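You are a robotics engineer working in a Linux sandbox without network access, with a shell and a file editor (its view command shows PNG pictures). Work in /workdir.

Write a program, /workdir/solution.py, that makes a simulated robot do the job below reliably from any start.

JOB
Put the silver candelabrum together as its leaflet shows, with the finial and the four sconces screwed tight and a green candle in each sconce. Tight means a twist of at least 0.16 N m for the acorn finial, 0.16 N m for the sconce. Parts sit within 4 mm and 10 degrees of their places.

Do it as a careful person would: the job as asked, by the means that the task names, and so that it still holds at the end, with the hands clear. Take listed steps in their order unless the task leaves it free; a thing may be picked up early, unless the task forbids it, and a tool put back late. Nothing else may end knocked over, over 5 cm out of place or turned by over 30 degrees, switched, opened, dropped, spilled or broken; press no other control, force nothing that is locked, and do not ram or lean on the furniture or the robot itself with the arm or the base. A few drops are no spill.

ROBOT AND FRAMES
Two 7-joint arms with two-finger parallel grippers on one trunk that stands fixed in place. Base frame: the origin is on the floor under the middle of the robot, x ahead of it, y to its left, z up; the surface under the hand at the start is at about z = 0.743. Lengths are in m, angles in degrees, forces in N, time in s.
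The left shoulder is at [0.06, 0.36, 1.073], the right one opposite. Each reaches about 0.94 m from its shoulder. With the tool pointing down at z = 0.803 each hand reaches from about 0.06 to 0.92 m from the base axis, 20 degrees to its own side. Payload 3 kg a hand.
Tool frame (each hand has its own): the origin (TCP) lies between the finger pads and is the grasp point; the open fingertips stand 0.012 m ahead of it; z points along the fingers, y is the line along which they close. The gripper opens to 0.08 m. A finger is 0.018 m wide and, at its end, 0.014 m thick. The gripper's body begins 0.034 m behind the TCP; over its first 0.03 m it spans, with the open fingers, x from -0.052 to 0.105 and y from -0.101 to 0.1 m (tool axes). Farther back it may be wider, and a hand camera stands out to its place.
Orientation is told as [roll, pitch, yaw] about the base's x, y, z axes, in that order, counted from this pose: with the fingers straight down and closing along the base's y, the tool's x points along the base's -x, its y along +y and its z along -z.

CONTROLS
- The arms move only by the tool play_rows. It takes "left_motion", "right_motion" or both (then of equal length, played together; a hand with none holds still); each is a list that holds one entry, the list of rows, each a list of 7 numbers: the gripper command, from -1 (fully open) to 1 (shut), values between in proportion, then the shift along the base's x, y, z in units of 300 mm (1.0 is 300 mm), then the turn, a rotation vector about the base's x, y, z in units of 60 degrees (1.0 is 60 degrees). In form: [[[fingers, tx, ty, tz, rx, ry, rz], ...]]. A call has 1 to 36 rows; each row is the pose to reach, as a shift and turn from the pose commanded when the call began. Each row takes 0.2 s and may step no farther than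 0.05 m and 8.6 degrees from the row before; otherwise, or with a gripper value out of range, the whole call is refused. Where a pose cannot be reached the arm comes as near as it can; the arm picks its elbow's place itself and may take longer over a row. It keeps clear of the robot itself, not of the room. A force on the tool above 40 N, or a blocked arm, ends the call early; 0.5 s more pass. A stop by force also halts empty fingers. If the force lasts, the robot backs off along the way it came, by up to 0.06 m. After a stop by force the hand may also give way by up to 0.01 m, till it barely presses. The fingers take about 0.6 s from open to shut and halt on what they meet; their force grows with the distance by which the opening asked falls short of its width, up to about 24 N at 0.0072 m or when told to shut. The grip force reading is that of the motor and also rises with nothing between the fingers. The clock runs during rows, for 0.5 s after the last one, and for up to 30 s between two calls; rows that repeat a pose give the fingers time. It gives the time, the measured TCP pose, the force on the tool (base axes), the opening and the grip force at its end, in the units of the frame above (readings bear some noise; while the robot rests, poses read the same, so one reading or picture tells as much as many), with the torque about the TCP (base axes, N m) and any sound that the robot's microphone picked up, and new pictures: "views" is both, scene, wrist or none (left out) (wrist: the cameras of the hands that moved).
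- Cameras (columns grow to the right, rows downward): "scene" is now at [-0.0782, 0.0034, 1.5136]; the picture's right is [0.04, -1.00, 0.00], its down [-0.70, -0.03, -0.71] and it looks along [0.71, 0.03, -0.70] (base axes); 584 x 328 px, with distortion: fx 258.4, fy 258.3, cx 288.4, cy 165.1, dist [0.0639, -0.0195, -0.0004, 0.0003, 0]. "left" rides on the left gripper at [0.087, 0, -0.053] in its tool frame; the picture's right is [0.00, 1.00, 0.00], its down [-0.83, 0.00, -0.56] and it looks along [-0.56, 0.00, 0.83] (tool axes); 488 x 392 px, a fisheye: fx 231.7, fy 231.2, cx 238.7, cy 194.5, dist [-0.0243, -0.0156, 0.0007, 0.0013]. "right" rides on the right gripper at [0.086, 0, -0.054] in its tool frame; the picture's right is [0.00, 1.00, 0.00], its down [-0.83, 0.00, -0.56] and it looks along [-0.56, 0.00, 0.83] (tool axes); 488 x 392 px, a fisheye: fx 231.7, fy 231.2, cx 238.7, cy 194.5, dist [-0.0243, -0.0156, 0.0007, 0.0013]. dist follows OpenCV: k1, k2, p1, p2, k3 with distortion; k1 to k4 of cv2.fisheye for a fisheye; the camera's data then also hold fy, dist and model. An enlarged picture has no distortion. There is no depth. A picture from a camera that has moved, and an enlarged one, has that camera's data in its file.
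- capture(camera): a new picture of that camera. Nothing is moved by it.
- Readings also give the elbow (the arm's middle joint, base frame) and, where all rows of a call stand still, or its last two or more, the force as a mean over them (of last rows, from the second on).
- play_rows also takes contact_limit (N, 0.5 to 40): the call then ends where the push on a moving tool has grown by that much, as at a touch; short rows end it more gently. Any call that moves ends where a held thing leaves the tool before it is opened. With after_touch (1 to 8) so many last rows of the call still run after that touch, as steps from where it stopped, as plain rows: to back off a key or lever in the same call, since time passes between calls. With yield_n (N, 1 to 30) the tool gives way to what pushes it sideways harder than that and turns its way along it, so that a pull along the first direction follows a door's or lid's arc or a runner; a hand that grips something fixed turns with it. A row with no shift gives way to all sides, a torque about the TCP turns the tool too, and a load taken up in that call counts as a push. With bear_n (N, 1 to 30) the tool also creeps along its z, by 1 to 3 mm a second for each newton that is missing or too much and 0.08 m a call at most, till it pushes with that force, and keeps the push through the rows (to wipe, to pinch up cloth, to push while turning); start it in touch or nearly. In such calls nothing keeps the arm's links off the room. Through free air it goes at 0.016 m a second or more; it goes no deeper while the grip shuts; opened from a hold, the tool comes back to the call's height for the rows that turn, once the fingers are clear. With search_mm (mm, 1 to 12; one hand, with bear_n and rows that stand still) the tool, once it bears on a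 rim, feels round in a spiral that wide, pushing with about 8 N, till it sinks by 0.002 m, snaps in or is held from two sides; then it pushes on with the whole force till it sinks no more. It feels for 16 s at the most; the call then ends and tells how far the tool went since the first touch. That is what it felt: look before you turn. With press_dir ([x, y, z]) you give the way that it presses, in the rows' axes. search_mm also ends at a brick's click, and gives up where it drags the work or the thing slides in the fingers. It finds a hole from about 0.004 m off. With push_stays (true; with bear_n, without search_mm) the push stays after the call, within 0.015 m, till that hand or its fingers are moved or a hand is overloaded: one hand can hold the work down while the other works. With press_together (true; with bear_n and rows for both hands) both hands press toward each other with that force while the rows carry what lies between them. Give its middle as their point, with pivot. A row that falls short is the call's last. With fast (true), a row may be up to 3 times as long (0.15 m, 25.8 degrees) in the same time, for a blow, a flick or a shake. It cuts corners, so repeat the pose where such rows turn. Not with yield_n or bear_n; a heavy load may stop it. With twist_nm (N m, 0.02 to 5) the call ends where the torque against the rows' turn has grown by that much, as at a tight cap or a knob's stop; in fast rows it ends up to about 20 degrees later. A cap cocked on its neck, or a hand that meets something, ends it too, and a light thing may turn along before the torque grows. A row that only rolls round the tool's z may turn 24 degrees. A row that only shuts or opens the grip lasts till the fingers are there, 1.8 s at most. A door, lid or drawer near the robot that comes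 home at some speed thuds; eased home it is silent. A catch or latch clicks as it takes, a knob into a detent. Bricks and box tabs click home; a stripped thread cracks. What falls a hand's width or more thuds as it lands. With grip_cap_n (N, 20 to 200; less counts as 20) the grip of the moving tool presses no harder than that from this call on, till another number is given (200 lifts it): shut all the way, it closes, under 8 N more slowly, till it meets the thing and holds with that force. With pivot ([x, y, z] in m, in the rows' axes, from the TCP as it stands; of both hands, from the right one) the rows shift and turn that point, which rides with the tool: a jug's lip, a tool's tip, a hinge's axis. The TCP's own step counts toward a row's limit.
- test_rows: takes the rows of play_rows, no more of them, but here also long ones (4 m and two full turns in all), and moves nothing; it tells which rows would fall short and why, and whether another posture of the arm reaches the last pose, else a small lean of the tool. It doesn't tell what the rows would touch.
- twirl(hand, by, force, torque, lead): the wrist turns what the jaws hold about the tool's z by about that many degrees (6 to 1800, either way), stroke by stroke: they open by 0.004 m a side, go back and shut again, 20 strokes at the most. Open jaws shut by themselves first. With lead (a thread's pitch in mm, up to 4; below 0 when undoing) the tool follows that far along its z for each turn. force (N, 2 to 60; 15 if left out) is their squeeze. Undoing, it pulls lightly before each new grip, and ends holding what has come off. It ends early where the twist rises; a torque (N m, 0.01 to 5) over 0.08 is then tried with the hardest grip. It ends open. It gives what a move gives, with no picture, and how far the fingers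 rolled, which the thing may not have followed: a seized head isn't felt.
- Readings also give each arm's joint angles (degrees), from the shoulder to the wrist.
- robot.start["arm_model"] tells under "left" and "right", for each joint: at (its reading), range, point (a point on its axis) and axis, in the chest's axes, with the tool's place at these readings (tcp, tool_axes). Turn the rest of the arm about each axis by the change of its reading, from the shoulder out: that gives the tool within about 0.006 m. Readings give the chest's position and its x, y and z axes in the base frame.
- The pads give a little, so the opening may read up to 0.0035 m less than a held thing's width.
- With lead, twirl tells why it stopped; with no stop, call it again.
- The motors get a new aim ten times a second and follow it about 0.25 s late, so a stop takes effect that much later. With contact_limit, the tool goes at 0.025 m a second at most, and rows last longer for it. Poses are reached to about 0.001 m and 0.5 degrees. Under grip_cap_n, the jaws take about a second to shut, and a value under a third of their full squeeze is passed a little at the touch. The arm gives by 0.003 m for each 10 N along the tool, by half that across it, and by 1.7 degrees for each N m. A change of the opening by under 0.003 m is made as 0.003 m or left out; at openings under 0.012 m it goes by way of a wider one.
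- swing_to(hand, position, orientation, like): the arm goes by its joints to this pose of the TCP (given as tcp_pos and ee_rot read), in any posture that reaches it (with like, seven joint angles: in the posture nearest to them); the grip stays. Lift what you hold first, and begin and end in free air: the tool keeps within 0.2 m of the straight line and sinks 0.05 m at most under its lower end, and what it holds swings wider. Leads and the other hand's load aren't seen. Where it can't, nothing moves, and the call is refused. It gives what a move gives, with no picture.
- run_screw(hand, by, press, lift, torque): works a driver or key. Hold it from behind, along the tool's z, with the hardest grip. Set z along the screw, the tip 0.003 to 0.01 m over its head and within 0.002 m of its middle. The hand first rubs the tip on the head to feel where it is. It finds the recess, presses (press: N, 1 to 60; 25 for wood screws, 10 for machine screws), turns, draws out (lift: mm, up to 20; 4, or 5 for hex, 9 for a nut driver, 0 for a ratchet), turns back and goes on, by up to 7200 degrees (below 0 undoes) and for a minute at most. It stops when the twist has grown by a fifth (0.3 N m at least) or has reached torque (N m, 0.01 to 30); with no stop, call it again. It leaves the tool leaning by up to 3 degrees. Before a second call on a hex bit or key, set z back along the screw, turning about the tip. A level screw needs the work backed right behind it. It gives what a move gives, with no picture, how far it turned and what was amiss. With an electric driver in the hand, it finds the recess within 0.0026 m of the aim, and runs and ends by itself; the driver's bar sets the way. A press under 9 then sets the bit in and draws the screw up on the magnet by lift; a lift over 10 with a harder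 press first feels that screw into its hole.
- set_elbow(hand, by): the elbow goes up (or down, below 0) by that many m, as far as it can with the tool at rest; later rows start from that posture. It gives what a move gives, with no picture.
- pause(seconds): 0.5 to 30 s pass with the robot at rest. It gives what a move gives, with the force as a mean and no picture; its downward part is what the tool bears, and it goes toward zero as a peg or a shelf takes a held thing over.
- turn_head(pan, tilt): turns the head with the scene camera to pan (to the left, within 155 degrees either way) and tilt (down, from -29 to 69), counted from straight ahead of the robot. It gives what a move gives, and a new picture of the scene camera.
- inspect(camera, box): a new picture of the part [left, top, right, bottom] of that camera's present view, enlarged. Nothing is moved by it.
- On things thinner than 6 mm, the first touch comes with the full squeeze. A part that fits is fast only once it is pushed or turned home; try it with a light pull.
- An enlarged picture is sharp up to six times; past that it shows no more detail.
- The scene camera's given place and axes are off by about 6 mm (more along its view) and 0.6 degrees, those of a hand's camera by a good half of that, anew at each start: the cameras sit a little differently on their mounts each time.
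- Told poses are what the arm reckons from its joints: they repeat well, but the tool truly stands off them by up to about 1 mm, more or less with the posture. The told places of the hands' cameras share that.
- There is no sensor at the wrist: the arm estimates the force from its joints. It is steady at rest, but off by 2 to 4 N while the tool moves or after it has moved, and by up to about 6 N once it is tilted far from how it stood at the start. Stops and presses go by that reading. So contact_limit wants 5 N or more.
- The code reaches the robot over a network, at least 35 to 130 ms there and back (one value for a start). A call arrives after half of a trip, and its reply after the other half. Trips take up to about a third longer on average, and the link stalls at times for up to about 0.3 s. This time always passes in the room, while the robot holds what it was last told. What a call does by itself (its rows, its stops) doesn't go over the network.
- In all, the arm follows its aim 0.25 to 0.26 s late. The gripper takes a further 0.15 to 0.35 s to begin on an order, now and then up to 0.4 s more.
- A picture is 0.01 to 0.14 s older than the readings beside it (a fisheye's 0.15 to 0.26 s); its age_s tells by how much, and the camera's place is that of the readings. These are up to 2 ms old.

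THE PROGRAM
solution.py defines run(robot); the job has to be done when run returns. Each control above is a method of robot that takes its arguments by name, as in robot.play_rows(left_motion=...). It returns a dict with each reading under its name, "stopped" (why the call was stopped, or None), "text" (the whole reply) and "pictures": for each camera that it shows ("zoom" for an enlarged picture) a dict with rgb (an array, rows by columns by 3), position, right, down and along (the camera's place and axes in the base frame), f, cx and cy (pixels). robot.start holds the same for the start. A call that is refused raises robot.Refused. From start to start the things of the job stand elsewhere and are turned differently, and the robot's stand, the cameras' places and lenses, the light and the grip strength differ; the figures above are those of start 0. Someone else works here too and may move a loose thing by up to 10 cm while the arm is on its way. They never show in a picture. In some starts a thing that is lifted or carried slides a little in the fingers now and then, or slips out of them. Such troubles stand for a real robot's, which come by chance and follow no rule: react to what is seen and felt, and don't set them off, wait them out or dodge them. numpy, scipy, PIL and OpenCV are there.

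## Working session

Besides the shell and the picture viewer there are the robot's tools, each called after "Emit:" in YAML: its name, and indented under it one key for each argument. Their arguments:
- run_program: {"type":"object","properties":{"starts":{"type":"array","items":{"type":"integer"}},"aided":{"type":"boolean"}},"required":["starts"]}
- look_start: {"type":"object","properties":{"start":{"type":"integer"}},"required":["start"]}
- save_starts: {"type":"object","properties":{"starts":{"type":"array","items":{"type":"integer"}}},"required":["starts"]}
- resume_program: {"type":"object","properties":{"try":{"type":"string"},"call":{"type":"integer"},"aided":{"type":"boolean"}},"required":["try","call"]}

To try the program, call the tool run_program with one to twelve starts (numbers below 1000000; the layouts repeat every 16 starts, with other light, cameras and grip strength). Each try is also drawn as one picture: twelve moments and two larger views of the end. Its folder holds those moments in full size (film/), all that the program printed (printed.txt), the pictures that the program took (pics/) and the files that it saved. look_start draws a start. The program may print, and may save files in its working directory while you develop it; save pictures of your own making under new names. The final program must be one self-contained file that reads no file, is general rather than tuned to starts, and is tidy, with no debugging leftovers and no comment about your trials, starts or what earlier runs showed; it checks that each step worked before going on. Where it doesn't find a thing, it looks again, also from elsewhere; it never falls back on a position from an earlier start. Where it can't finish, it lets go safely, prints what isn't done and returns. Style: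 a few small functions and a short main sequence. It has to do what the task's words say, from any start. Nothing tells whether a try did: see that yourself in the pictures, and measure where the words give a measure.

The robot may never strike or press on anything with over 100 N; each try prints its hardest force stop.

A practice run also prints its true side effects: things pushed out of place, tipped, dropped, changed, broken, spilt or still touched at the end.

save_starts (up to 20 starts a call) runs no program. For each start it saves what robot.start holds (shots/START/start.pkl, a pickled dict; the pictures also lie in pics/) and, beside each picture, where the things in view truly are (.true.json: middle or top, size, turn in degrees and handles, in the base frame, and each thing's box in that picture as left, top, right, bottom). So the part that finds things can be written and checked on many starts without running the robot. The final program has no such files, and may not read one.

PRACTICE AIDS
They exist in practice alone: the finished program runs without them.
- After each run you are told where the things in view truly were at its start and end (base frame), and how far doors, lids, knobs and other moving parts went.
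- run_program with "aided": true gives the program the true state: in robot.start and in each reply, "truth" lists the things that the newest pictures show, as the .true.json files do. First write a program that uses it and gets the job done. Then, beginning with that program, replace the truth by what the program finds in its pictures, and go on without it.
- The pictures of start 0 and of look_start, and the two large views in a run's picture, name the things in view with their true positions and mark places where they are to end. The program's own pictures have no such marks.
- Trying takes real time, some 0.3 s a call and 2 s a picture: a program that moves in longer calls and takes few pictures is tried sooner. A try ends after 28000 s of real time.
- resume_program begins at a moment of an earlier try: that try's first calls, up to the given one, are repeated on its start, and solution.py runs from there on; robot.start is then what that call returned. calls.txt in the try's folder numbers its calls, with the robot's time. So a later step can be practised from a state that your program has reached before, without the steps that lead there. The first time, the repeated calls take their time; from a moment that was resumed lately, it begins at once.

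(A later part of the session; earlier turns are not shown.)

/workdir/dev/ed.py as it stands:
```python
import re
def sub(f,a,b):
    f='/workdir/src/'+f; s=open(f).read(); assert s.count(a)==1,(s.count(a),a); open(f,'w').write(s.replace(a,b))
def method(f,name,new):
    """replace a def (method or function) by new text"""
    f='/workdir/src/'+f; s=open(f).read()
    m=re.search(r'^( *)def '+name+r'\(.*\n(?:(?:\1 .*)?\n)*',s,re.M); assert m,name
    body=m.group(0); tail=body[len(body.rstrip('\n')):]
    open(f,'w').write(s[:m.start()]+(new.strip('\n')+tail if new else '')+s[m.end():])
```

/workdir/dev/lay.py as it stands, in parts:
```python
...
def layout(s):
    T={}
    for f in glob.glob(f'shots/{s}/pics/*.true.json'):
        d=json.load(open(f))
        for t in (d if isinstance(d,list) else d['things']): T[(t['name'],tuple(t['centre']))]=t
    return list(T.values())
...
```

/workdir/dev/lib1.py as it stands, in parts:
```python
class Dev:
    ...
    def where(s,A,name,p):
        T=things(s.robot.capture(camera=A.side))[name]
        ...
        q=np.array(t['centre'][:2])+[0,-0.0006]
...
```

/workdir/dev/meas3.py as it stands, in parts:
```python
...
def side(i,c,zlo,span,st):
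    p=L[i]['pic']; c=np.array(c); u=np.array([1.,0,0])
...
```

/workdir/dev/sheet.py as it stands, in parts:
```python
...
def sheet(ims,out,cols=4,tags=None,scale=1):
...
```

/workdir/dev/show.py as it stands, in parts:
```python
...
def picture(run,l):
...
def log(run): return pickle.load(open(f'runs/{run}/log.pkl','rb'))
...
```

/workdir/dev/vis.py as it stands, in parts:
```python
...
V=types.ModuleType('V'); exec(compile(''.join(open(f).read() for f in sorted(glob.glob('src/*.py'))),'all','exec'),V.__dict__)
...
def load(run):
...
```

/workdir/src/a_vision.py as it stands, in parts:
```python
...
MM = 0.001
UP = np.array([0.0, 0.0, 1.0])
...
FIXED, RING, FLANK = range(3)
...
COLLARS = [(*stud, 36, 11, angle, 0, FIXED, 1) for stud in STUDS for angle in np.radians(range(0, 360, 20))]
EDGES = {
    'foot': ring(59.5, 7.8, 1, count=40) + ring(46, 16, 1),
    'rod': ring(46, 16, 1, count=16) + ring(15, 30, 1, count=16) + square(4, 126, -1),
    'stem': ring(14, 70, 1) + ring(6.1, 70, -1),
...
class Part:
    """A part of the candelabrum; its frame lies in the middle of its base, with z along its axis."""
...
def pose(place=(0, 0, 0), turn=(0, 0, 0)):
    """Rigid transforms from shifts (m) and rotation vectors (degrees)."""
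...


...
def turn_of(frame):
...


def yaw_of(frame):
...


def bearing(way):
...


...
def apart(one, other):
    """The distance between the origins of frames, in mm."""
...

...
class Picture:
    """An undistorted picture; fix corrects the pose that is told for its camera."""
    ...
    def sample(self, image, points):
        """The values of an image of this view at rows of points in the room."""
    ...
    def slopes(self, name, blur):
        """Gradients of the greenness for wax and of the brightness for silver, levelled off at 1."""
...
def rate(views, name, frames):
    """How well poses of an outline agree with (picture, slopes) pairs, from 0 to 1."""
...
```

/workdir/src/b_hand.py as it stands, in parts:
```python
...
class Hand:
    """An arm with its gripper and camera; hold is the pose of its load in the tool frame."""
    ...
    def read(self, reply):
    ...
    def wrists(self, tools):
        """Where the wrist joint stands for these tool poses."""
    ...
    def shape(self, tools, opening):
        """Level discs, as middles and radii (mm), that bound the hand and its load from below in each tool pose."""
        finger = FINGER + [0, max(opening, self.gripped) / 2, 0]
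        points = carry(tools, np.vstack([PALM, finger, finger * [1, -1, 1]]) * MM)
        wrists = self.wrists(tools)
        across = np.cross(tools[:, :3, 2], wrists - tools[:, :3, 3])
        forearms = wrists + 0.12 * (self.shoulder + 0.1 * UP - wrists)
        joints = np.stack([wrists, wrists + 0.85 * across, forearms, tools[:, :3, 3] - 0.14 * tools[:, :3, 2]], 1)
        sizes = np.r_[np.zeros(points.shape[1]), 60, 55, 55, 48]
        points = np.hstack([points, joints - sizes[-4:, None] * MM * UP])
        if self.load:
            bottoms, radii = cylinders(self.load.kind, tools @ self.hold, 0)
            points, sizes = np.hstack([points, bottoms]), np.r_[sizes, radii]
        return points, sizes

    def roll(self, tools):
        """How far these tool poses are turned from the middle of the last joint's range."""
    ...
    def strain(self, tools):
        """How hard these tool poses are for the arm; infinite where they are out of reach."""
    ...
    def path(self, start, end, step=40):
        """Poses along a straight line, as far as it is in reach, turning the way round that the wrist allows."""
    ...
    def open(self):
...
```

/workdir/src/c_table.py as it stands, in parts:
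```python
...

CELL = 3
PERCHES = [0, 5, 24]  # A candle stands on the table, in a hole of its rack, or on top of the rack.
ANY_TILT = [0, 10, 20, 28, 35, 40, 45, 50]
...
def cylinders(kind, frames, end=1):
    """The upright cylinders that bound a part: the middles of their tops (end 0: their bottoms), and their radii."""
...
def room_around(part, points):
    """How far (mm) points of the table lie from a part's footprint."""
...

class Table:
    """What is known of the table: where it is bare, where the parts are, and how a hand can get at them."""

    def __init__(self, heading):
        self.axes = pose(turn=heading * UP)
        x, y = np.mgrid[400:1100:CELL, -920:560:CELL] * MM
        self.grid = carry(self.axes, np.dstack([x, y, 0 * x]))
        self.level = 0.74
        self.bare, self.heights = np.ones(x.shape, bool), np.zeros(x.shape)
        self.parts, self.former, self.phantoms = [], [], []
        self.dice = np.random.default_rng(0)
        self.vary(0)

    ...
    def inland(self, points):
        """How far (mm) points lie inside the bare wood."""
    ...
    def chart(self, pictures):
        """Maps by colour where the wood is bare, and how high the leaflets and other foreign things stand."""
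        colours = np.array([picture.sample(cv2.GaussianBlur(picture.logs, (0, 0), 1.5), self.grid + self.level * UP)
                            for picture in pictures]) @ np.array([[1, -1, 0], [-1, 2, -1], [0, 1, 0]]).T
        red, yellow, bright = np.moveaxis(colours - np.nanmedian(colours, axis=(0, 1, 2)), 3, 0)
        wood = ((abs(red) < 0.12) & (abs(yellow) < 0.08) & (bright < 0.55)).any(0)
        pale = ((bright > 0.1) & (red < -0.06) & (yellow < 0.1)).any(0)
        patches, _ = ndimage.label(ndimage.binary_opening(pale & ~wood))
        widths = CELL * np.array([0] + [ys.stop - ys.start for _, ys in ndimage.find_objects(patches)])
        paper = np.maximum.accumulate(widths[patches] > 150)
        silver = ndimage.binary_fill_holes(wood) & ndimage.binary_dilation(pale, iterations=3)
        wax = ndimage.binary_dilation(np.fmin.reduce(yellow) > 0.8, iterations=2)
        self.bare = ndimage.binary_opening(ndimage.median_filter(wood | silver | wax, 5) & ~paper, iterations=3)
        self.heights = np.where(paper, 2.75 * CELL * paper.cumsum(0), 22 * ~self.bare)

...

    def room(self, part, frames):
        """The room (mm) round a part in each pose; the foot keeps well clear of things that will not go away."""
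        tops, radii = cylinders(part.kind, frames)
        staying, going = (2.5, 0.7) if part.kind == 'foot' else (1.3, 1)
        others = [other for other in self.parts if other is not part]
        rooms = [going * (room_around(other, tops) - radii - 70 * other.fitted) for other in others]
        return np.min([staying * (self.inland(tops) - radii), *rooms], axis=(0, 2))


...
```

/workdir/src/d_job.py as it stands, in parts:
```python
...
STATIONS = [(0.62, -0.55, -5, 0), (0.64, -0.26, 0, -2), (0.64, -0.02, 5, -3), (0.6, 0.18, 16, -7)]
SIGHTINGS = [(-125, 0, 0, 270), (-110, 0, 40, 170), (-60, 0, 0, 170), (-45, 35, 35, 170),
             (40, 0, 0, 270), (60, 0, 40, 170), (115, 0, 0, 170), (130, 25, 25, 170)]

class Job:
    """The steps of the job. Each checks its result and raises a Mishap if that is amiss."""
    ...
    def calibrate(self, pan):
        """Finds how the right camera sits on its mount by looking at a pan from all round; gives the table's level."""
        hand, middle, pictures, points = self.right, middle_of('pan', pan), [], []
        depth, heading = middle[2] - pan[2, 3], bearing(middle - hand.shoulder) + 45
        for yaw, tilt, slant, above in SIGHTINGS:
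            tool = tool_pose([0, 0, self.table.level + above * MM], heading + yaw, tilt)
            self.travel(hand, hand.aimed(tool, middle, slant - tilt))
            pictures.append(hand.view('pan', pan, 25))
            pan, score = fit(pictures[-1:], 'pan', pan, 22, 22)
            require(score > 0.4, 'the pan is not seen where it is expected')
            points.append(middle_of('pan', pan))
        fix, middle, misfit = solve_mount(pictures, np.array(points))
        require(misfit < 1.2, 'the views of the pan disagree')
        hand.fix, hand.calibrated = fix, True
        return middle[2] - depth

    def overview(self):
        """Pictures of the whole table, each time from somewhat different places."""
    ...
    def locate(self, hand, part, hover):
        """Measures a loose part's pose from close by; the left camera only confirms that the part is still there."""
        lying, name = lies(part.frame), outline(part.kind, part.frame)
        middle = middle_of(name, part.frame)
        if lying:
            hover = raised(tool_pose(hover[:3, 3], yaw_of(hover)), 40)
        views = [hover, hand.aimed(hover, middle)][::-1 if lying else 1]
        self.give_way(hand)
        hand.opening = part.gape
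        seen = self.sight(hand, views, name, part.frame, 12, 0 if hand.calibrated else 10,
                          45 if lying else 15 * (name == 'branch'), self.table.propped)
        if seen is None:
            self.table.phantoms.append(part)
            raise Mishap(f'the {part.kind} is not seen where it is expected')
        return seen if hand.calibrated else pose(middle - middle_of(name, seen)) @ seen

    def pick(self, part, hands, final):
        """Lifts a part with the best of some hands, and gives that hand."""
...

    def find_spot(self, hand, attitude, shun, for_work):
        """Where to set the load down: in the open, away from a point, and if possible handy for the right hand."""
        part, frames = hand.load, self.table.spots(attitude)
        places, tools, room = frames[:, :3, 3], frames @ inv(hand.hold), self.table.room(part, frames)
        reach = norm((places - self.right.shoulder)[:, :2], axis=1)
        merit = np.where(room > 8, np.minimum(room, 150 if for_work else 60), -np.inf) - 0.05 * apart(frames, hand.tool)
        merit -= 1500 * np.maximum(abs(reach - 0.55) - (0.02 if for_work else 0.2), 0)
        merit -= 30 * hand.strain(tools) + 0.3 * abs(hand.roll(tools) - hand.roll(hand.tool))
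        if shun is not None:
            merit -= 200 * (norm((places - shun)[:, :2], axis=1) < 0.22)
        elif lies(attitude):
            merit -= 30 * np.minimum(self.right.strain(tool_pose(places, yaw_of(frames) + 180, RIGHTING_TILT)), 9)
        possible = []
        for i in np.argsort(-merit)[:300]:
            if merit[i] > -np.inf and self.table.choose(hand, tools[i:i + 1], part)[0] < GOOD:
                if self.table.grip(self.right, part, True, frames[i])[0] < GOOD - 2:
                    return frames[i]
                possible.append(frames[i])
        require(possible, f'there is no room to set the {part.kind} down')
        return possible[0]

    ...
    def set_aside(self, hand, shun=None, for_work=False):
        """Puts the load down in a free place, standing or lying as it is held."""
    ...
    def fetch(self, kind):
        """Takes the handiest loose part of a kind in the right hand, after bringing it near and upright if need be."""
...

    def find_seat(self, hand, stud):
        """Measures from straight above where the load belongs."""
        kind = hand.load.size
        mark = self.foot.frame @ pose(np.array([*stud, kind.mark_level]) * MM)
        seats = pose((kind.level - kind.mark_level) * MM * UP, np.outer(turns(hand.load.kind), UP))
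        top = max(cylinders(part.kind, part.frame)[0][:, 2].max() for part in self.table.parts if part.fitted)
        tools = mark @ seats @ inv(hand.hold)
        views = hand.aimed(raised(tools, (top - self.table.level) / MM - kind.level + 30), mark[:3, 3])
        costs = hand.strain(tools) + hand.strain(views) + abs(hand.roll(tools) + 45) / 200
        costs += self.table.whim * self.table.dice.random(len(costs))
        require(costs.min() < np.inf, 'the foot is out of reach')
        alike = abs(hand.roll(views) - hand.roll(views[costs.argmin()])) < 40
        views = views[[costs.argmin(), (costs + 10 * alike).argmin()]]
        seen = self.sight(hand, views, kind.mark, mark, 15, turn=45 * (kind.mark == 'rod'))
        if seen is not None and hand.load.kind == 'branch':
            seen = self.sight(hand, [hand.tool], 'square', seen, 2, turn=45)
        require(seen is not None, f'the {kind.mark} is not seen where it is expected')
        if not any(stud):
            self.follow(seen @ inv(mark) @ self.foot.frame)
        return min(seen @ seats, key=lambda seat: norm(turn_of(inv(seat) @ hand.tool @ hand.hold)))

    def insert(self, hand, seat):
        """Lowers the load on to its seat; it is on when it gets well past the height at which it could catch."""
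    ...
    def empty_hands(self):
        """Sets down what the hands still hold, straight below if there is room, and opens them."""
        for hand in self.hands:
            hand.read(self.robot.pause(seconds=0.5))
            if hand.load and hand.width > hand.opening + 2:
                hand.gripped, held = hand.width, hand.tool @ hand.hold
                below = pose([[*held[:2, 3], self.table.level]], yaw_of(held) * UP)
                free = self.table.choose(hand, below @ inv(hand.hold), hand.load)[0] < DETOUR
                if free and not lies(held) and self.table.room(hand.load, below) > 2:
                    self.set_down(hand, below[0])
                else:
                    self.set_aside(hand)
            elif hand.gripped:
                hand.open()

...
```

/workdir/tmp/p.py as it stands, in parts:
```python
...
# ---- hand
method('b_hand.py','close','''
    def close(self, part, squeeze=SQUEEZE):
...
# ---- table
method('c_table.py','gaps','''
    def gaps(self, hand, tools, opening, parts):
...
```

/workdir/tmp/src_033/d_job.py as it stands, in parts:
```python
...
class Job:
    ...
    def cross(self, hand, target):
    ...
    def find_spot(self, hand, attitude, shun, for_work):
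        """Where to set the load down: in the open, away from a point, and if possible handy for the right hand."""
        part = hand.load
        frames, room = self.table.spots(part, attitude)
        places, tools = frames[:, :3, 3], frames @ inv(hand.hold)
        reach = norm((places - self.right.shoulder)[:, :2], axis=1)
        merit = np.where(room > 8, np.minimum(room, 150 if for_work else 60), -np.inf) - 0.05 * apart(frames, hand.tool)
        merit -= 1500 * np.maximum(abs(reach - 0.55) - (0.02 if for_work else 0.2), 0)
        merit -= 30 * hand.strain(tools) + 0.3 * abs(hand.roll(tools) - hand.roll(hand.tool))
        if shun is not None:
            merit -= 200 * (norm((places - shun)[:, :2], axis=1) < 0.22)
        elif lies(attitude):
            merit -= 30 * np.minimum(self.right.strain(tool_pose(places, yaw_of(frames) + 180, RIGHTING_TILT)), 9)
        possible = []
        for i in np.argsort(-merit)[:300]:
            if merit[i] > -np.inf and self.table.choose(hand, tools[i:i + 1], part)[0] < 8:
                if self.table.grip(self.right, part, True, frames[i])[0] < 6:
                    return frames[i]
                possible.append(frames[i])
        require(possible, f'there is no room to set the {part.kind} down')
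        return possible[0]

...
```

View /workdir/tmp/a.png

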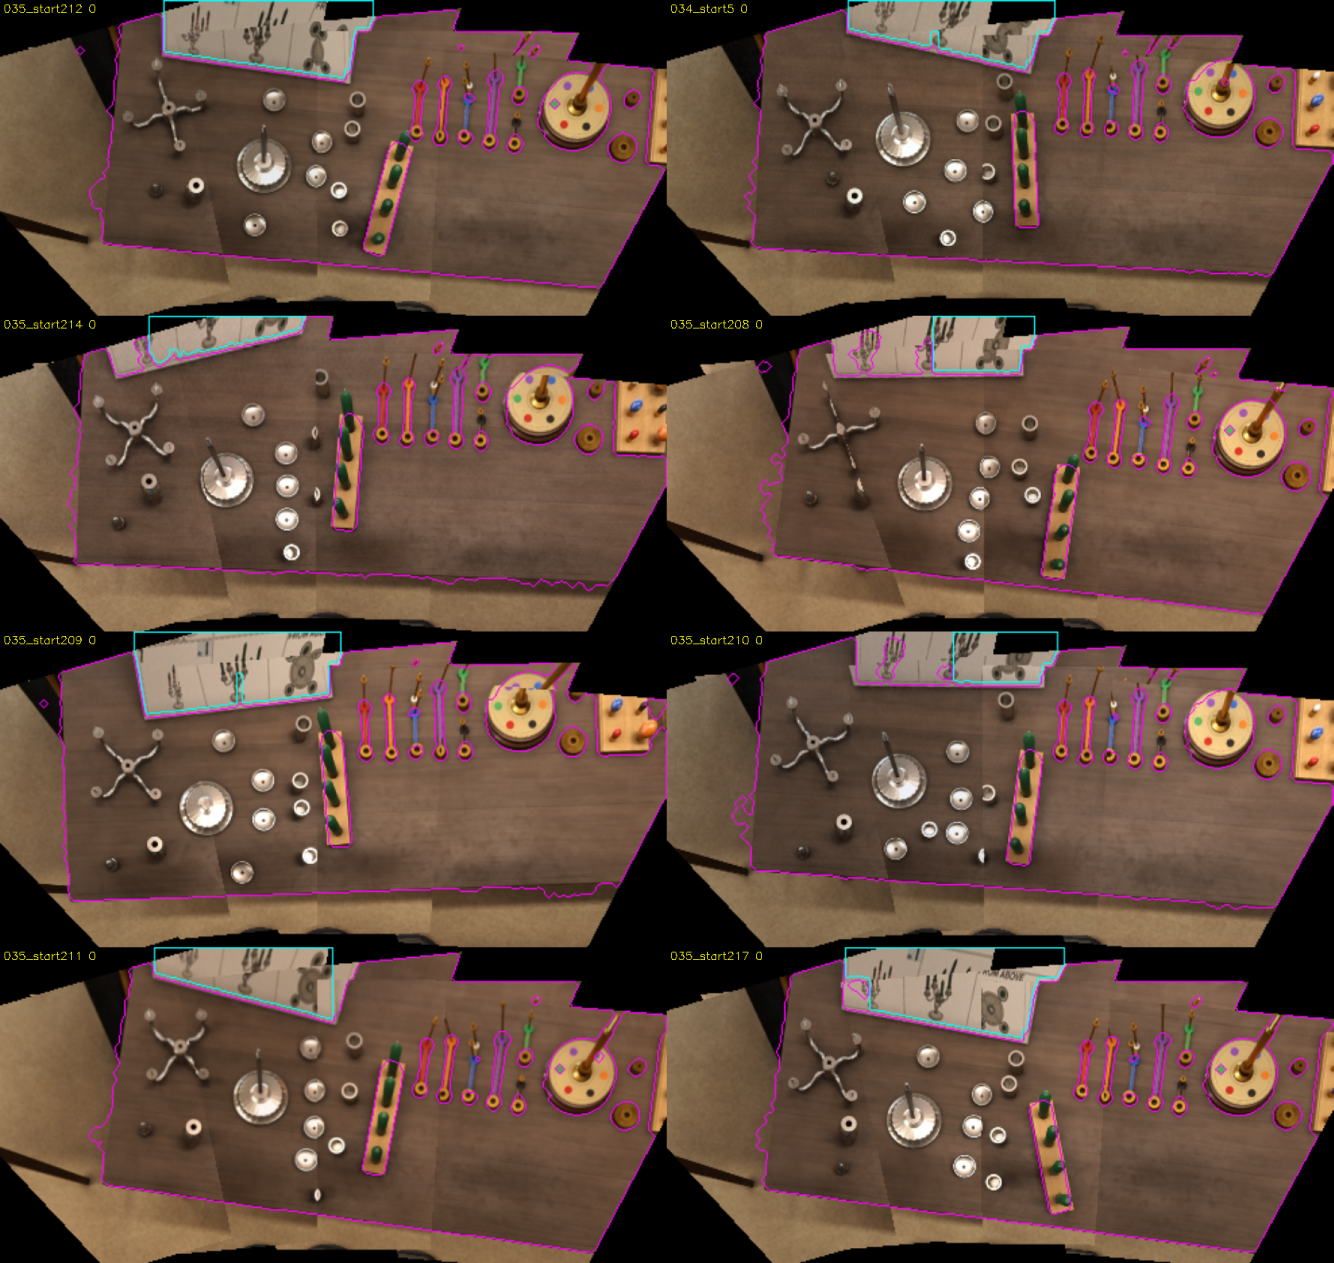

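```bash
cd /workdir && cat > dev/t11.py <<'EOF'
from show import *
ims=[];tags=[]
for run in sys.argv[1:]:
    c=[l for l in log(run) if l['name']=='chart'][0]; T=V.Table(V.yaw_of(c['axes'])); P=[picture(run,p) for p in c['pics']]
    col=np.array([p.sample(cv2.GaussianBlur(p.logs,(0,0),1.5),T.grid+c['level']*V.UP) for p in P])@np.array([[1,-1,0],[-1,2,-1],[0,1,0]]).T
    col-=np.nanmedian(col,axis=(0,1,2))
    import warnings; warnings.simplefilter('ignore')
    for i,s in enumerate((.2,.2,1)):
        a=np.nan_to_num(np.nanmean(col[...,i],0),nan=-9); a=np.round(a/s*5)/5
        ims.append(cv2.applyColorMap(np.clip(128+127*a,0,255).astype(np.uint8),cv2.COLORMAP_JET)[::-1,::-1,::-1].copy()); tags.append(f'{run[9:]} {"ryb"[i]} {s}')
sheet(ims,'tmp/a.png',3,tags,1)
EOF
python3 dev/t11.py 035_start208 035_start210 035_start214 035_start217
```

```text
(no output)
```

View /workdir/tmp/a.png

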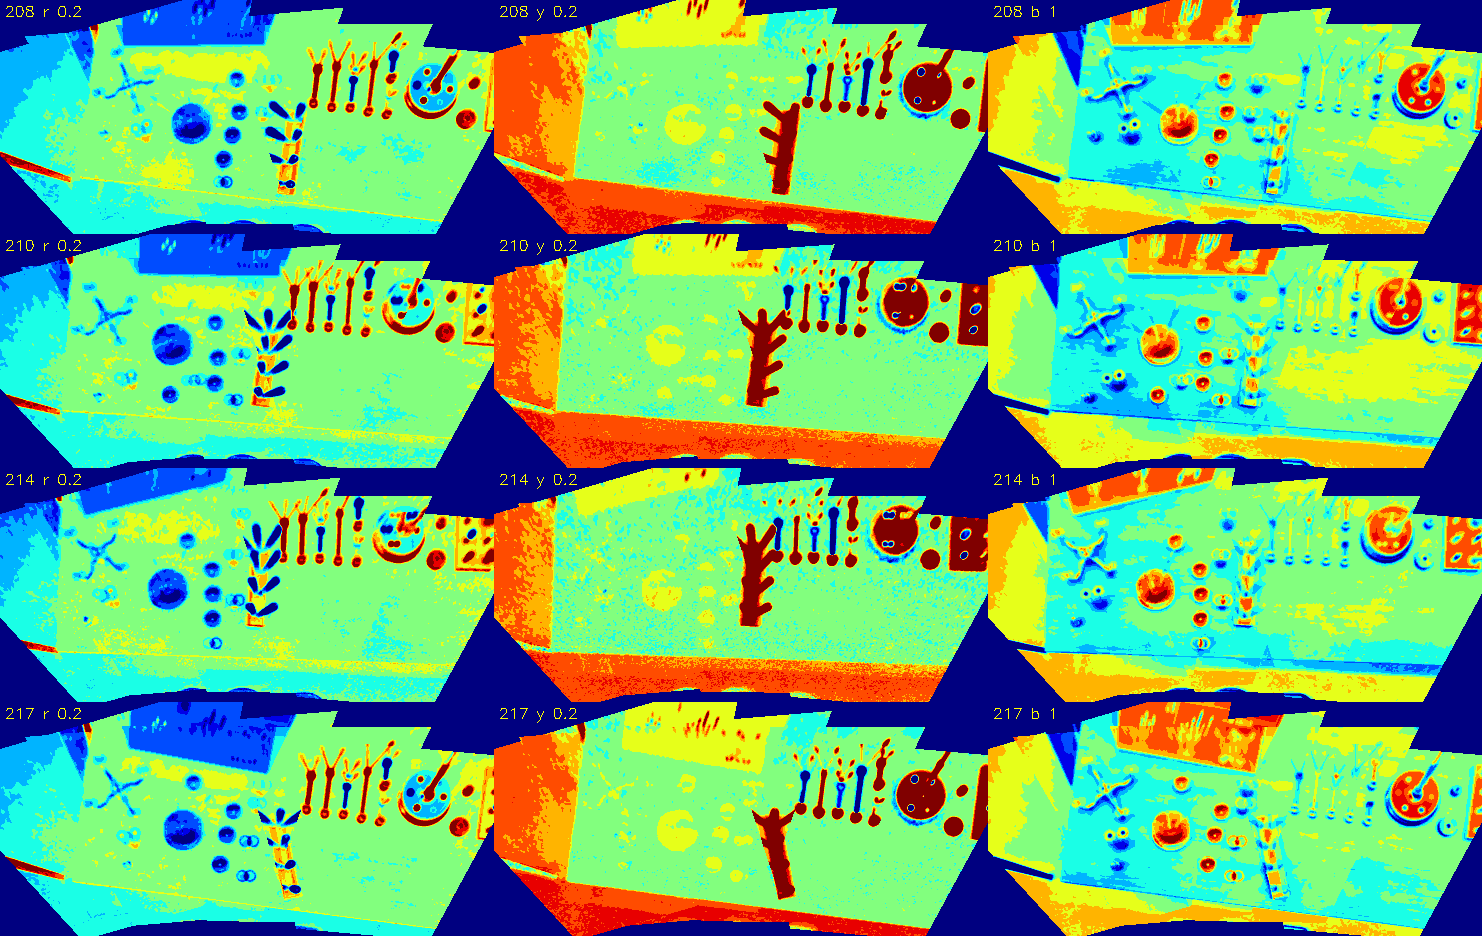

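```bash
cd /workdir && cp -r src tmp/src_035 && sed -i 's/bright > 0.1) & (red < -0.06)/bright > 0.45) \& (red < -0.06)/' src/c_table.py && cat > tmp/e.py <<'EOF'
import sys; sys.path.insert(0,'dev')
from ed import *
sub('c_table.py',"""        patches, _ = ndimage.label(ndimage.binary_opening(pale & ~wood))
""","""        grey = (np.fmax.reduce(red) < -0.075) & (np.fmin.reduce(yellow) < 0.08)
        patches, _ = ndimage.label(ndimage.binary_opening(grey, iterations=2))
""")
sub('c_table.py',"widths[patches] > 150","widths[patches] > 200")
EOF
python3 tmp/e.py; cat > dev/t12.py <<'EOF'
from show import *
for d in sorted(glob.glob('runs/03[45]_*')):
    run=d[5:]; out=[]
    for c in [l for l in log(run) if l['name']=='chart'][::5]:
        T=V.Table(V.yaw_of(c['axes'])); P=[picture(run,p) for p in c['pics']]; T.level=c['level']; T.chart(P)
        p=T.heights>22; out.append(f"{p.any(0).sum()*3}@{400+3*p.any(1).argmax()}")
    print(run,*out)
EOF
python3 dev/t12.py; grep -n "self.right\|self.left\|right hand\|right camera\|left camera" src/*.py
```

```text
034_start1 465@919 453@916 462@919 459@916 489@916
034_start108 450@982 447@982 486@982 447@982 468@982 447@982 447@982
034_start111 474@949 495@949 447@949 432@949 435@949 411@949
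034_start118 444@976 450@976 447@976 441@979 441@976
034_start3 477@955 471@955
034_start5 465@946 471@943 471@943 471@946 459@943 468@943 462@946 465@946
034_start8 453@964 450@964 450@964 492@964 450@964 450@964 486@964
034_start9 522@883 447@883 513@883 513@883
035_start208 456@970 459@970 462@970 429@970 429@970 429@970 465@970 459@970
035_start209 468@913 465@913 576@913 465@913 465@913
035_start210 453@982 459@982 420@982 459@982 456@982 465@982
035_start211 459@937 450@937 456@937 453@934 450@934 441@934 453@934 453@937 468@937
035_start212 474@922 468@922 471@922 468@922
035_start213
035_start214 444@967 444@970 444@970 450@967 444@970 441@967 450@967
035_start215 474@919 501@919 471@919
035_start217 495@895 489@895
035_start223 375@880
src/a_vision.py:3:The right hand surveys the table, carries the foot to a clear spot and fits every part there, in the leaflet's order.
src/d_job.py:17:        self.hands = self.left, self.right = Hand(robot, 'left'), Hand(robot, 'right')
src/d_job.py:42:        other = self.left if hand is self.right else self.right
src/d_job.py:58:        """Finds how the right camera sits on its mount by looking at a pan from all round; gives the table's level."""
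src/d_job.py:59:        hand, middle, pictures, points = self.right, middle_of('pan', pan), [], []
src/d_job.py:75:        hand, shift, pictures = self.right, self.table.dice.uniform(-1, 1) * bool(self.tries), []
src/d_job.py:90:        if not self.right.calibrated:
src/d_job.py:94:            table.level = self.calibrate(min(pans, key=self.right.stretch))
src/d_job.py:96:                picture.camera = picture.told @ self.right.fix
src/d_job.py:125:                                               key=lambda way: way[0][0] + 0.4 * (way[1] is self.left))
src/d_job.py:138:        """Measures a loose part's pose from close by; the left camera only confirms that the part is still there."""
src/d_job.py:165:        """Where to set the load down: in the open, away from a point, and if possible handy for the right hand."""
src/d_job.py:168:        reach = norm((places - self.right.shoulder)[:, :2], axis=1)
src/d_job.py:175:            merit -= 30 * np.minimum(self.right.strain(tool_pose(places, yaw_of(frames) + 180, RIGHTING_TILT)), 9)
src/d_job.py:179:                if self.table.grip(self.right, part, True, frames[i])[0] < GOOD - 2:
src/d_job.py:205:        """Takes the handiest loose part of a kind in the right hand, after bringing it near and upright if need be."""
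src/d_job.py:212:            if part.awkward or self.table.grip(self.right, part, True)[0] > GOOD:
src/d_job.py:215:                self.stand_up(self.pick(part, [self.right], True))
src/d_job.py:217:                return self.pick(part, [self.right], True)
src/d_job.py:221:        """Carries the foot to where the right hand has room to work on it."""
src/d_job.py:271:        hand, enough = self.right, 0.24 if kind == 'finial' else 0.37
src/d_job.py:280:        hand = self.right
src/d_job.py:336:                if self.tries or not self.right.calibrated:
```

```bash
cd /workdir && cat > tmp/e.py <<'EOF'
import sys,re; sys.path.insert(0,'dev')
from ed import *
sub('a_vision.py',"""The right hand surveys the table, carries the foot to a clear spot and fits every part there, in the leaflet's order.
""","""The main hand surveys the table, carries the foot to a clear spot and fits every part there, in the leaflet's order.
""")
sub('a_vision.py',"""EDGES = {
""","""EDGES = {
    'table': [(0, y, 0, 0, 0, 0, FIXED, 0) for y in range(-1200, 350, 10)],
""")
sub('b_hand.py',"across = np.cross(tools[:, :3, 2], wrists - tools[:, :3, 3])","inward = self.sign * np.cross(wrists - tools[:, :3, 3], tools[:, :3, 2])")
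sub('b_hand.py',"0.85 * across","0.85 * inward")
sub('c_table.py',"CELL = 3\n","LEVEL = 0.74  # m: about the height of the table\nCELL = 3\n")
sub('c_table.py',"self.level = 0.74","self.level = LEVEL")
sub('c_table.py',"class Table:",'''def heading_of(start):
    """The direction in which the table lies, from its near edge in the first picture."""
    picture, pan = Picture(start['pictures']['scene']), start['head pan, tilt'][0]
    yaws, distances = np.mgrid[pan - 32:pan + 32, 0.42:0.6:0.002].reshape(2, -1)
    edges = pose(LEVEL * UP, np.outer(yaws, UP)) @ pose(np.outer(distances, [1, 0, 0]))
    return yaws[rate([(picture, picture.slopes('table', 1))], 'table', edges).argmax()]


class Table:''')
sub('d_job.py',"""        self.hands = self.left, self.right = Hand(robot, 'left'), Hand(robot, 'right')
        self.table = Table(robot.start['head pan, tilt'][0])
""","""        self.table = Table(heading_of(robot.start))
        sides = ('left', 'right') if yaw_of(self.table.axes) > 20 else ('right', 'left')
        self.hands = self.main, self.helper = [Hand(robot, side) for side in sides]
""")
s=open('src/d_job.py').read()
s=s.replace('self.right','self.main').replace('self.left','self.helper').replace('right hand','main hand').replace('right camera','main camera').replace('the left camera only','the helper only')
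open('src/d_job.py','w').write(s)
sub('d_job.py',"depth, heading = middle[2] - pan[2, 3], bearing(middle - hand.shoulder) + 45","depth, heading = middle[2] - pan[2, 3], bearing(middle - hand.shoulder)")
sub('d_job.py',"heading + yaw, tilt)","heading - hand.sign * yaw, tilt)")
sub('d_job.py',"""SIGHTINGS = [(-125, 0, 0, 270), (-110, 0, 40, 170), (-60, 0, 0, 170), (-45, 35, 35, 170),
             (40, 0, 0, 270), (60, 0, 40, 170), (115, 0, 0, 170), (130, 25, 25, 170)]""",
"""SIGHTINGS = [(-80, 0, 0, 270), (-65, 0, 40, 170), (-15, 0, 0, 170), (0, 35, 35, 170),
             (85, 0, 0, 270), (105, 0, 40, 170), (160, 0, 0, 170), (175, 25, 25, 170)]""")
sub('d_job.py',"abs(hand.roll(tools) + 45)","abs(hand.roll(tools) - 45 * hand.sign)")
EOF
python3 tmp/e.py; ./build.sh
cat > dev/fake.py <<'EOF'
"""fake.py '[layouts]' [turn]"""
from show import *
from lay import layout
from numpy.linalg import norm,inv
import os
TRUE=[3.5,2.5,-2,-6,-4,1.5,-5,-4,-4,-8,-4.5,-6,-3,-4.5,-4,6]
class Rob:
    class Refused(Exception): pass
    def pause(s,**k): return None
def play(s,tools,**o):
    T=np.vstack([s.tool[None],tools]); d=norm(np.diff(T[:,:3,3],axis=0),axis=1).max(); a=norm(V.turn_of(T[1:]@inv(T[:-1])),axis=1).max()
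    assert len(tools)<=36
    if not o.get('fast'): assert d<.0499 and a<8.55,(d,a)
    s.tool=tools[-1].copy(); s.tcp=s.tool[:3,3]; s.width=max(s.opening,s.gripped)
    r=norm(s.wrists(tools)-s.shoulder,axis=1)
    if r.max()>.72 or r.min()<.23: print(f'[{s.side} reach {r.min():.3f} {r.max():.3f} {s.tcp.round(2)}]',end=' ')
    return ''
V.Hand.play=play; V.Hand.look=lambda *a:None; V.Hand.unwind=lambda s:None
rd=V.Hand.read; V.Hand.read=lambda s,r:r and rd(s,r)
V.fit=lambda p,n,g,*a:(g.copy(),1)
def tighten(s,h,p): h.open()
V.Job.tighten=tighten
ap=V.Job.approach; ims=[]; tags=[]
def approach(s,part,*a):
    h,t=ap(s,part,*a); tb=s.table
    print(f"{h.side[0].upper()}:{part.kind[:2]}",end=' ')
    if part.kind=='finial' and h is s.main and a[1]:
        im=np.dstack([100+100*tb.bare]*3).astype(np.uint8); im[tb.heights>22]=255
        for p in tb.parts: im[V.room_around(p,tb.grid)<0]=(255,0,0) if p.fitted else (0,0,255)
        ims.append(im[::-1,::-1].copy()); tags.append(f'{n} {norm((s.foot.frame[:3,3]-s.main.shoulder)[:2]):.2f}')
    return h,t
V.Job.approach=approach
turn=float(sys.argv[2]) if len(sys.argv)>2 else 0
for n in eval(sys.argv[1]):
    r=Rob(); r.start=pickle.load(open(f'shots/{ {0:n,45:213,-45:6}[turn] if (n,turn)!=(6,0) else 310}/start.pkl','rb'))
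    V.heading_of=lambda s:TRUE[n]+turn
    def survey(s):
        s.overview()
        if s.table.parts: return
        s.main.calibrated=s.helper.calibrated=True; tb=s.table
        run=[d for d in sorted(glob.glob('runs/0[23]*_*')) if int(d.split('start')[1])%16==n and os.path.exists(d+'/log.pkl') and d[-3:] not in('213','223') and any(l['name']=='chart' for l in log(d[5:]))][-1][5:]
        c=[l for l in log(run) if l['name']=='chart'][0]; T=V.Table(TRUE[n]); T.level=c['level']; T.chart([picture(run,p) for p in c['pics']]); tb.bare,tb.heights=T.bare,T.heights
        for t in layout(310 if n==6 else n):
            k=t['name'].split()[-1]; tb.parts.append(V.Part(k,pose(turn=[0,0,turn])@pose([*t['centre'][:2],.74+.005*(k=='candle')],[0,0,t['yaw']])))
    V.Job.survey=survey; t=time.time(); print('==',n,end=' '); V.run(r)
if ims: sheet(ims,'tmp/a.png',min(3,len(ims)),tags,1)
EOF
python3 dev/fake.py '[4,5,6,0,2,9]' 45 2>&1 | cut -c1-400 | uniq
```

```text
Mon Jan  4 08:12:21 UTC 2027
== 4 [left reach 0.301 0.724 [0.76 0.03 1.1 ]] L:fo L:st L:br L:fi L:pa Setback: there is no way to grip the pan
[left reach 0.534 0.724 [0.75 0.01 1.1 ]] [left reach 0.724 0.724 [0.75 0.01 1.1 ]] Setback: there is no way to grip the pan
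[left reach 0.439 0.725 [0.75 0.01 1.1 ]] Setback: there is no way to grip the pan
[left reach 0.389 0.725 [0.75 0.01 1.1 ]] L:sc L:sc L:sc L:sc L:ca L:ca L:ca L:ca The candelabrum is complete.
== 5 [left reach 0.303 0.721 [0.78 0.09 1.1 ]] L:fo L:st L:st L:br L:fi L:pa L:pa L:pa L:pa L:sc L:sc L:sc L:sc L:ca L:ca L:ca L:ca The candelabrum is complete.
== 6 [left reach 0.300 0.724 [0.75 0.02 1.1 ]] L:fo L:st L:br L:fi L:pa L:pa L:pa Setback: there is no way to grip the pan
[left reach 0.378 0.726 [ 0.74 -0.01  1.1 ]] [left reach 0.726 0.726 [ 0.74 -0.01  1.1 ]] L:sc L:sc L:sc L:sc L:ca L:ca L:ca L:ca The candelabrum is complete.
== 0 L:fo L:st L:br L:fi L:pa L:pa L:pa L:pa L:pa L:sc L:sc L:sc L:sc L:ca L:ca L:ca L:ca The candelabrum is complete.
== 2 [left reach 0.302 0.723 [0.77 0.05 1.1 ]] L:fo L:st L:br L:fi L:fi L:pa L:pa L:pa L:pa L:pa L:pa L:sc L:sc L:sc L:sc L:ca L:ca L:ca L:ca The candelabrum is complete.
== 9 [left reach 0.300 0.725 [ 0.74 -0.02  1.1 ]] L:fo L:st L:br L:fi L:fi L:pa L:pa L:pa Setback: there is no way to grip the pan
[left reach 0.377 0.723 [ 0.75 -0.    1.09]] [left reach 0.720 0.726 [ 0.74 -0.02  1.1 ]] [left reach 0.726 0.726 [ 0.74 -0.02  1.1 ]] L:sc L:sc L:sc L:sc L:ca L:ca L:ca L:ca The candelabrum is complete.
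```

View /workdir/tmp/a.png

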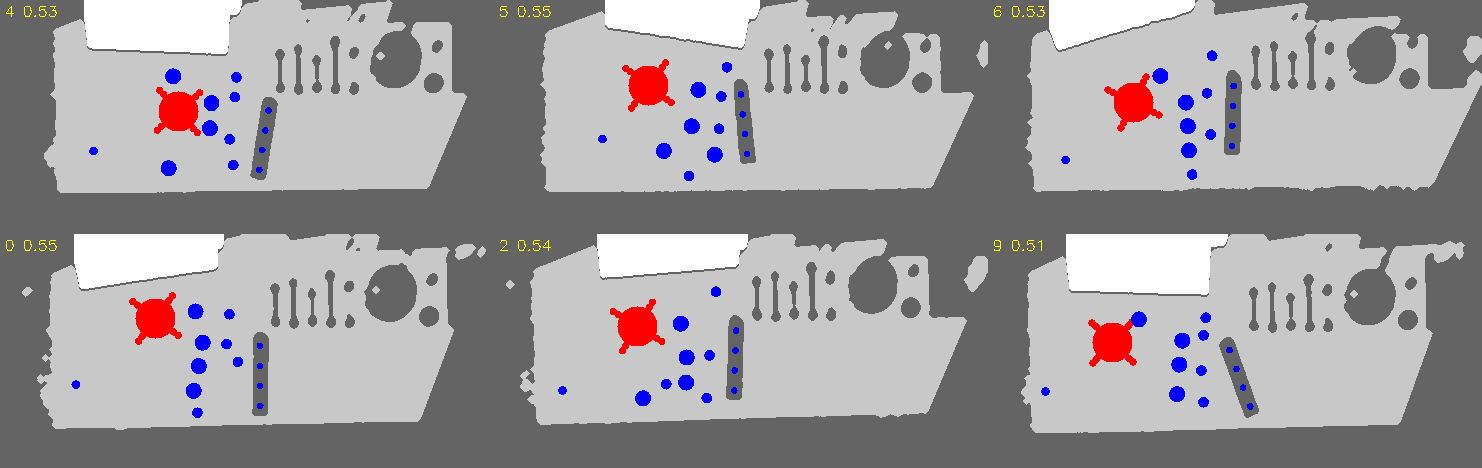

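```bash
cd /workdir && cat > tmp/e.py <<'EOF'
import sys,re; sys.path.insert(0,'dev')
from ed import *
method('c_table.py','room','''
    def room(self, part, frames):
        """The room (mm) round a part in each pose: to the edge of the bare wood, and to the other parts."""
        tops, radii = cylinders(part.kind, frames)
        rooms = [room_around(other, tops) - 70 * other.fitted for other in self.parts if other is not part]
        return np.min([self.inland(tops), np.min(rooms, axis=0)] - radii, axis=2)
''')
sub('d_job.py',"""        places, tools, room = frames[:, :3, 3], frames @ inv(hand.hold), self.table.room(part, frames)
        reach = norm((places - self.main.shoulder)[:, :2], axis=1)
        merit = np.where(room > 8, np.minimum(room, 150 if for_work else 60), -np.inf) - 0.05 * apart(frames, hand.tool)
        merit -= 1500 * np.maximum(abs(reach - 0.55) - (0.02 if for_work else 0.2), 0)
        merit -= 30 * hand.strain(tools) + 0.3 * abs(hand.roll(tools) - hand.roll(hand.tool))
""","""        places, tools = frames[:, :3, 3], frames @ inv(hand.hold)
        merit = self.merit(part, frames, for_work) - 30 * hand.strain(tools)
        merit -= 0.05 * apart(frames, hand.tool) + 0.3 * abs(hand.roll(tools) - hand.roll(hand.tool))
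""")
sub('d_job.py',"    def find_spot(",'''    def merit(self, part, frames, for_work):
        """How open these places for a part are, and how well the main hand reaches them."""
        edge, crowd = self.table.room(part, frames)
        room, stretch = np.minimum(1.3 * edge, crowd), self.main.stretch(frames)
        if for_work:
            merit = 2.5 * np.minimum(edge, 60) + 0.7 * np.minimum(crowd, 210) - 1.5 * np.maximum(stretch - 45, 0)
        else:
            merit = np.minimum(room, 60) - 1.5 * np.maximum(stretch - 210, 0)
        return np.where(room > 8, merit, -np.inf)

    def find_spot(''')
method('b_hand.py','stretch','''
    def stretch(self, frames):
        """How far (mm) places are from the middle of the arm's reach."""
        return abs(norm((frames[..., :3, 3] - self.shoulder)[..., :2], axis=-1) / MM - 535)
''')
sub('d_job.py',"self.table.room(hand.load, below) > 2","self.table.room(hand.load, below).min() > 2")
sub('d_job.py',"    def find_seat(",'''    def make_room(self):
        """Moves loose parts away from where the branch's arms will be over them."""
        for part in self.table.parts:
            if not part.fitted and part.kind != 'branch' and apart(part.frame, self.foot.frame) < 160:
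                self.set_aside(self.pick(part, self.hands, False))

    def find_seat(''')
sub('d_job.py',"""        if seen is None:
            self.fetch(kind)
""","""        if seen is None:
            if kind == 'branch':
                self.make_room()
            self.fetch(kind)
""")
EOF
python3 tmp/e.py; ./build.sh; sed -i 's/r.max()>.72 /r.max()>.73 /' dev/fake.py
python3 dev/fake.py 'range(16)' 45 2>&1 | cut -c1-400 | uniq
```

```text
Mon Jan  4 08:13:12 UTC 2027
== 0 L:fo L:st L:pa L:pa L:br L:fi L:pa L:pa L:pa L:pa L:sc L:sc L:sc L:sc L:ca L:ca L:ca L:ca The candelabrum is complete.
== 1 L:fo L:st L:st L:pa L:pa L:br L:fi L:fi L:pa L:pa L:pa L:pa L:pa L:sc L:sc L:sc L:sc L:ca L:ca L:ca L:ca The candelabrum is complete.
== 2 L:fo L:st L:pa L:sc L:br L:fi L:fi L:pa L:pa L:pa L:pa L:pa L:sc L:sc L:sc L:sc L:ca L:ca L:ca L:ca The candelabrum is complete.
== 3 L:fo L:st L:pa L:pa L:br L:fi L:pa L:pa L:pa L:pa L:sc L:sc L:sc L:sc L:ca L:ca L:ca L:ca The candelabrum is complete.
== 4 L:fo L:st L:pa L:pa L:pa L:pa L:br L:fi L:pa L:pa L:pa L:pa L:sc L:sc L:sc L:sc L:ca L:ca L:ca L:ca The candelabrum is complete.
== 5 L:fo L:st L:st L:pa L:pa L:br L:fi L:pa L:pa L:pa L:pa L:sc L:sc L:sc L:sc L:ca L:ca L:ca L:ca The candelabrum is complete.
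== 6 L:fo L:st L:pa L:pa L:pa L:br L:fi L:pa L:pa L:pa L:pa L:sc L:sc L:sc L:sc L:ca L:ca L:ca L:ca The candelabrum is complete.
== 7 L:fo L:st L:pa L:pa L:fi L:br L:fi L:pa L:pa L:pa L:pa L:sc L:sc L:sc L:sc L:ca L:ca L:ca L:ca The candelabrum is complete.
== 8 L:fo L:st L:pa L:br L:fi L:pa L:pa L:pa L:pa L:sc L:sc L:sc L:sc L:ca L:ca L:ca L:ca The candelabrum is complete.
== 9 L:fo L:st L:pa L:pa L:pa L:pa L:br L:fi L:fi L:pa L:pa L:pa L:pa L:sc L:sc L:sc L:sc L:sc L:ca L:ca L:ca L:ca The candelabrum is complete.
== 10 L:fo L:st L:pa L:pa L:br L:fi L:fi L:pa L:pa L:pa L:pa L:sc L:sc L:sc L:sc L:sc L:ca L:ca L:ca L:ca The candelabrum is complete.
== 11 L:fo L:st L:pa L:pa L:fi L:br L:fi L:pa L:pa L:pa L:pa L:sc L:sc L:sc L:sc L:ca L:ca L:ca L:ca The candelabrum is complete.
== 12 L:fo L:st L:st L:pa L:pa L:br L:fi L:pa L:pa L:pa L:pa L:sc L:sc L:sc L:sc L:ca L:sc L:sc L:ca L:ca L:ca L:ca The candelabrum is complete.
== 13 L:fo L:st L:pa L:pa L:br L:fi L:fi L:pa L:pa L:pa L:pa L:sc L:sc L:sc L:sc L:ca L:ca L:ca L:ca The candelabrum is complete.
== 14 L:fo L:st L:pa L:pa L:pa L:br L:fi L:pa L:pa L:pa L:pa L:sc L:sc L:sc L:sc L:sc L:ca L:ca L:ca L:ca The candelabrum is complete.
== 15 L:fo L:st L:st L:pa L:br L:fi L:fi L:pa L:pa L:pa L:pa L:sc L:sc L:sc L:sc L:ca L:ca L:ca L:ca The candelabrum is complete.
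```

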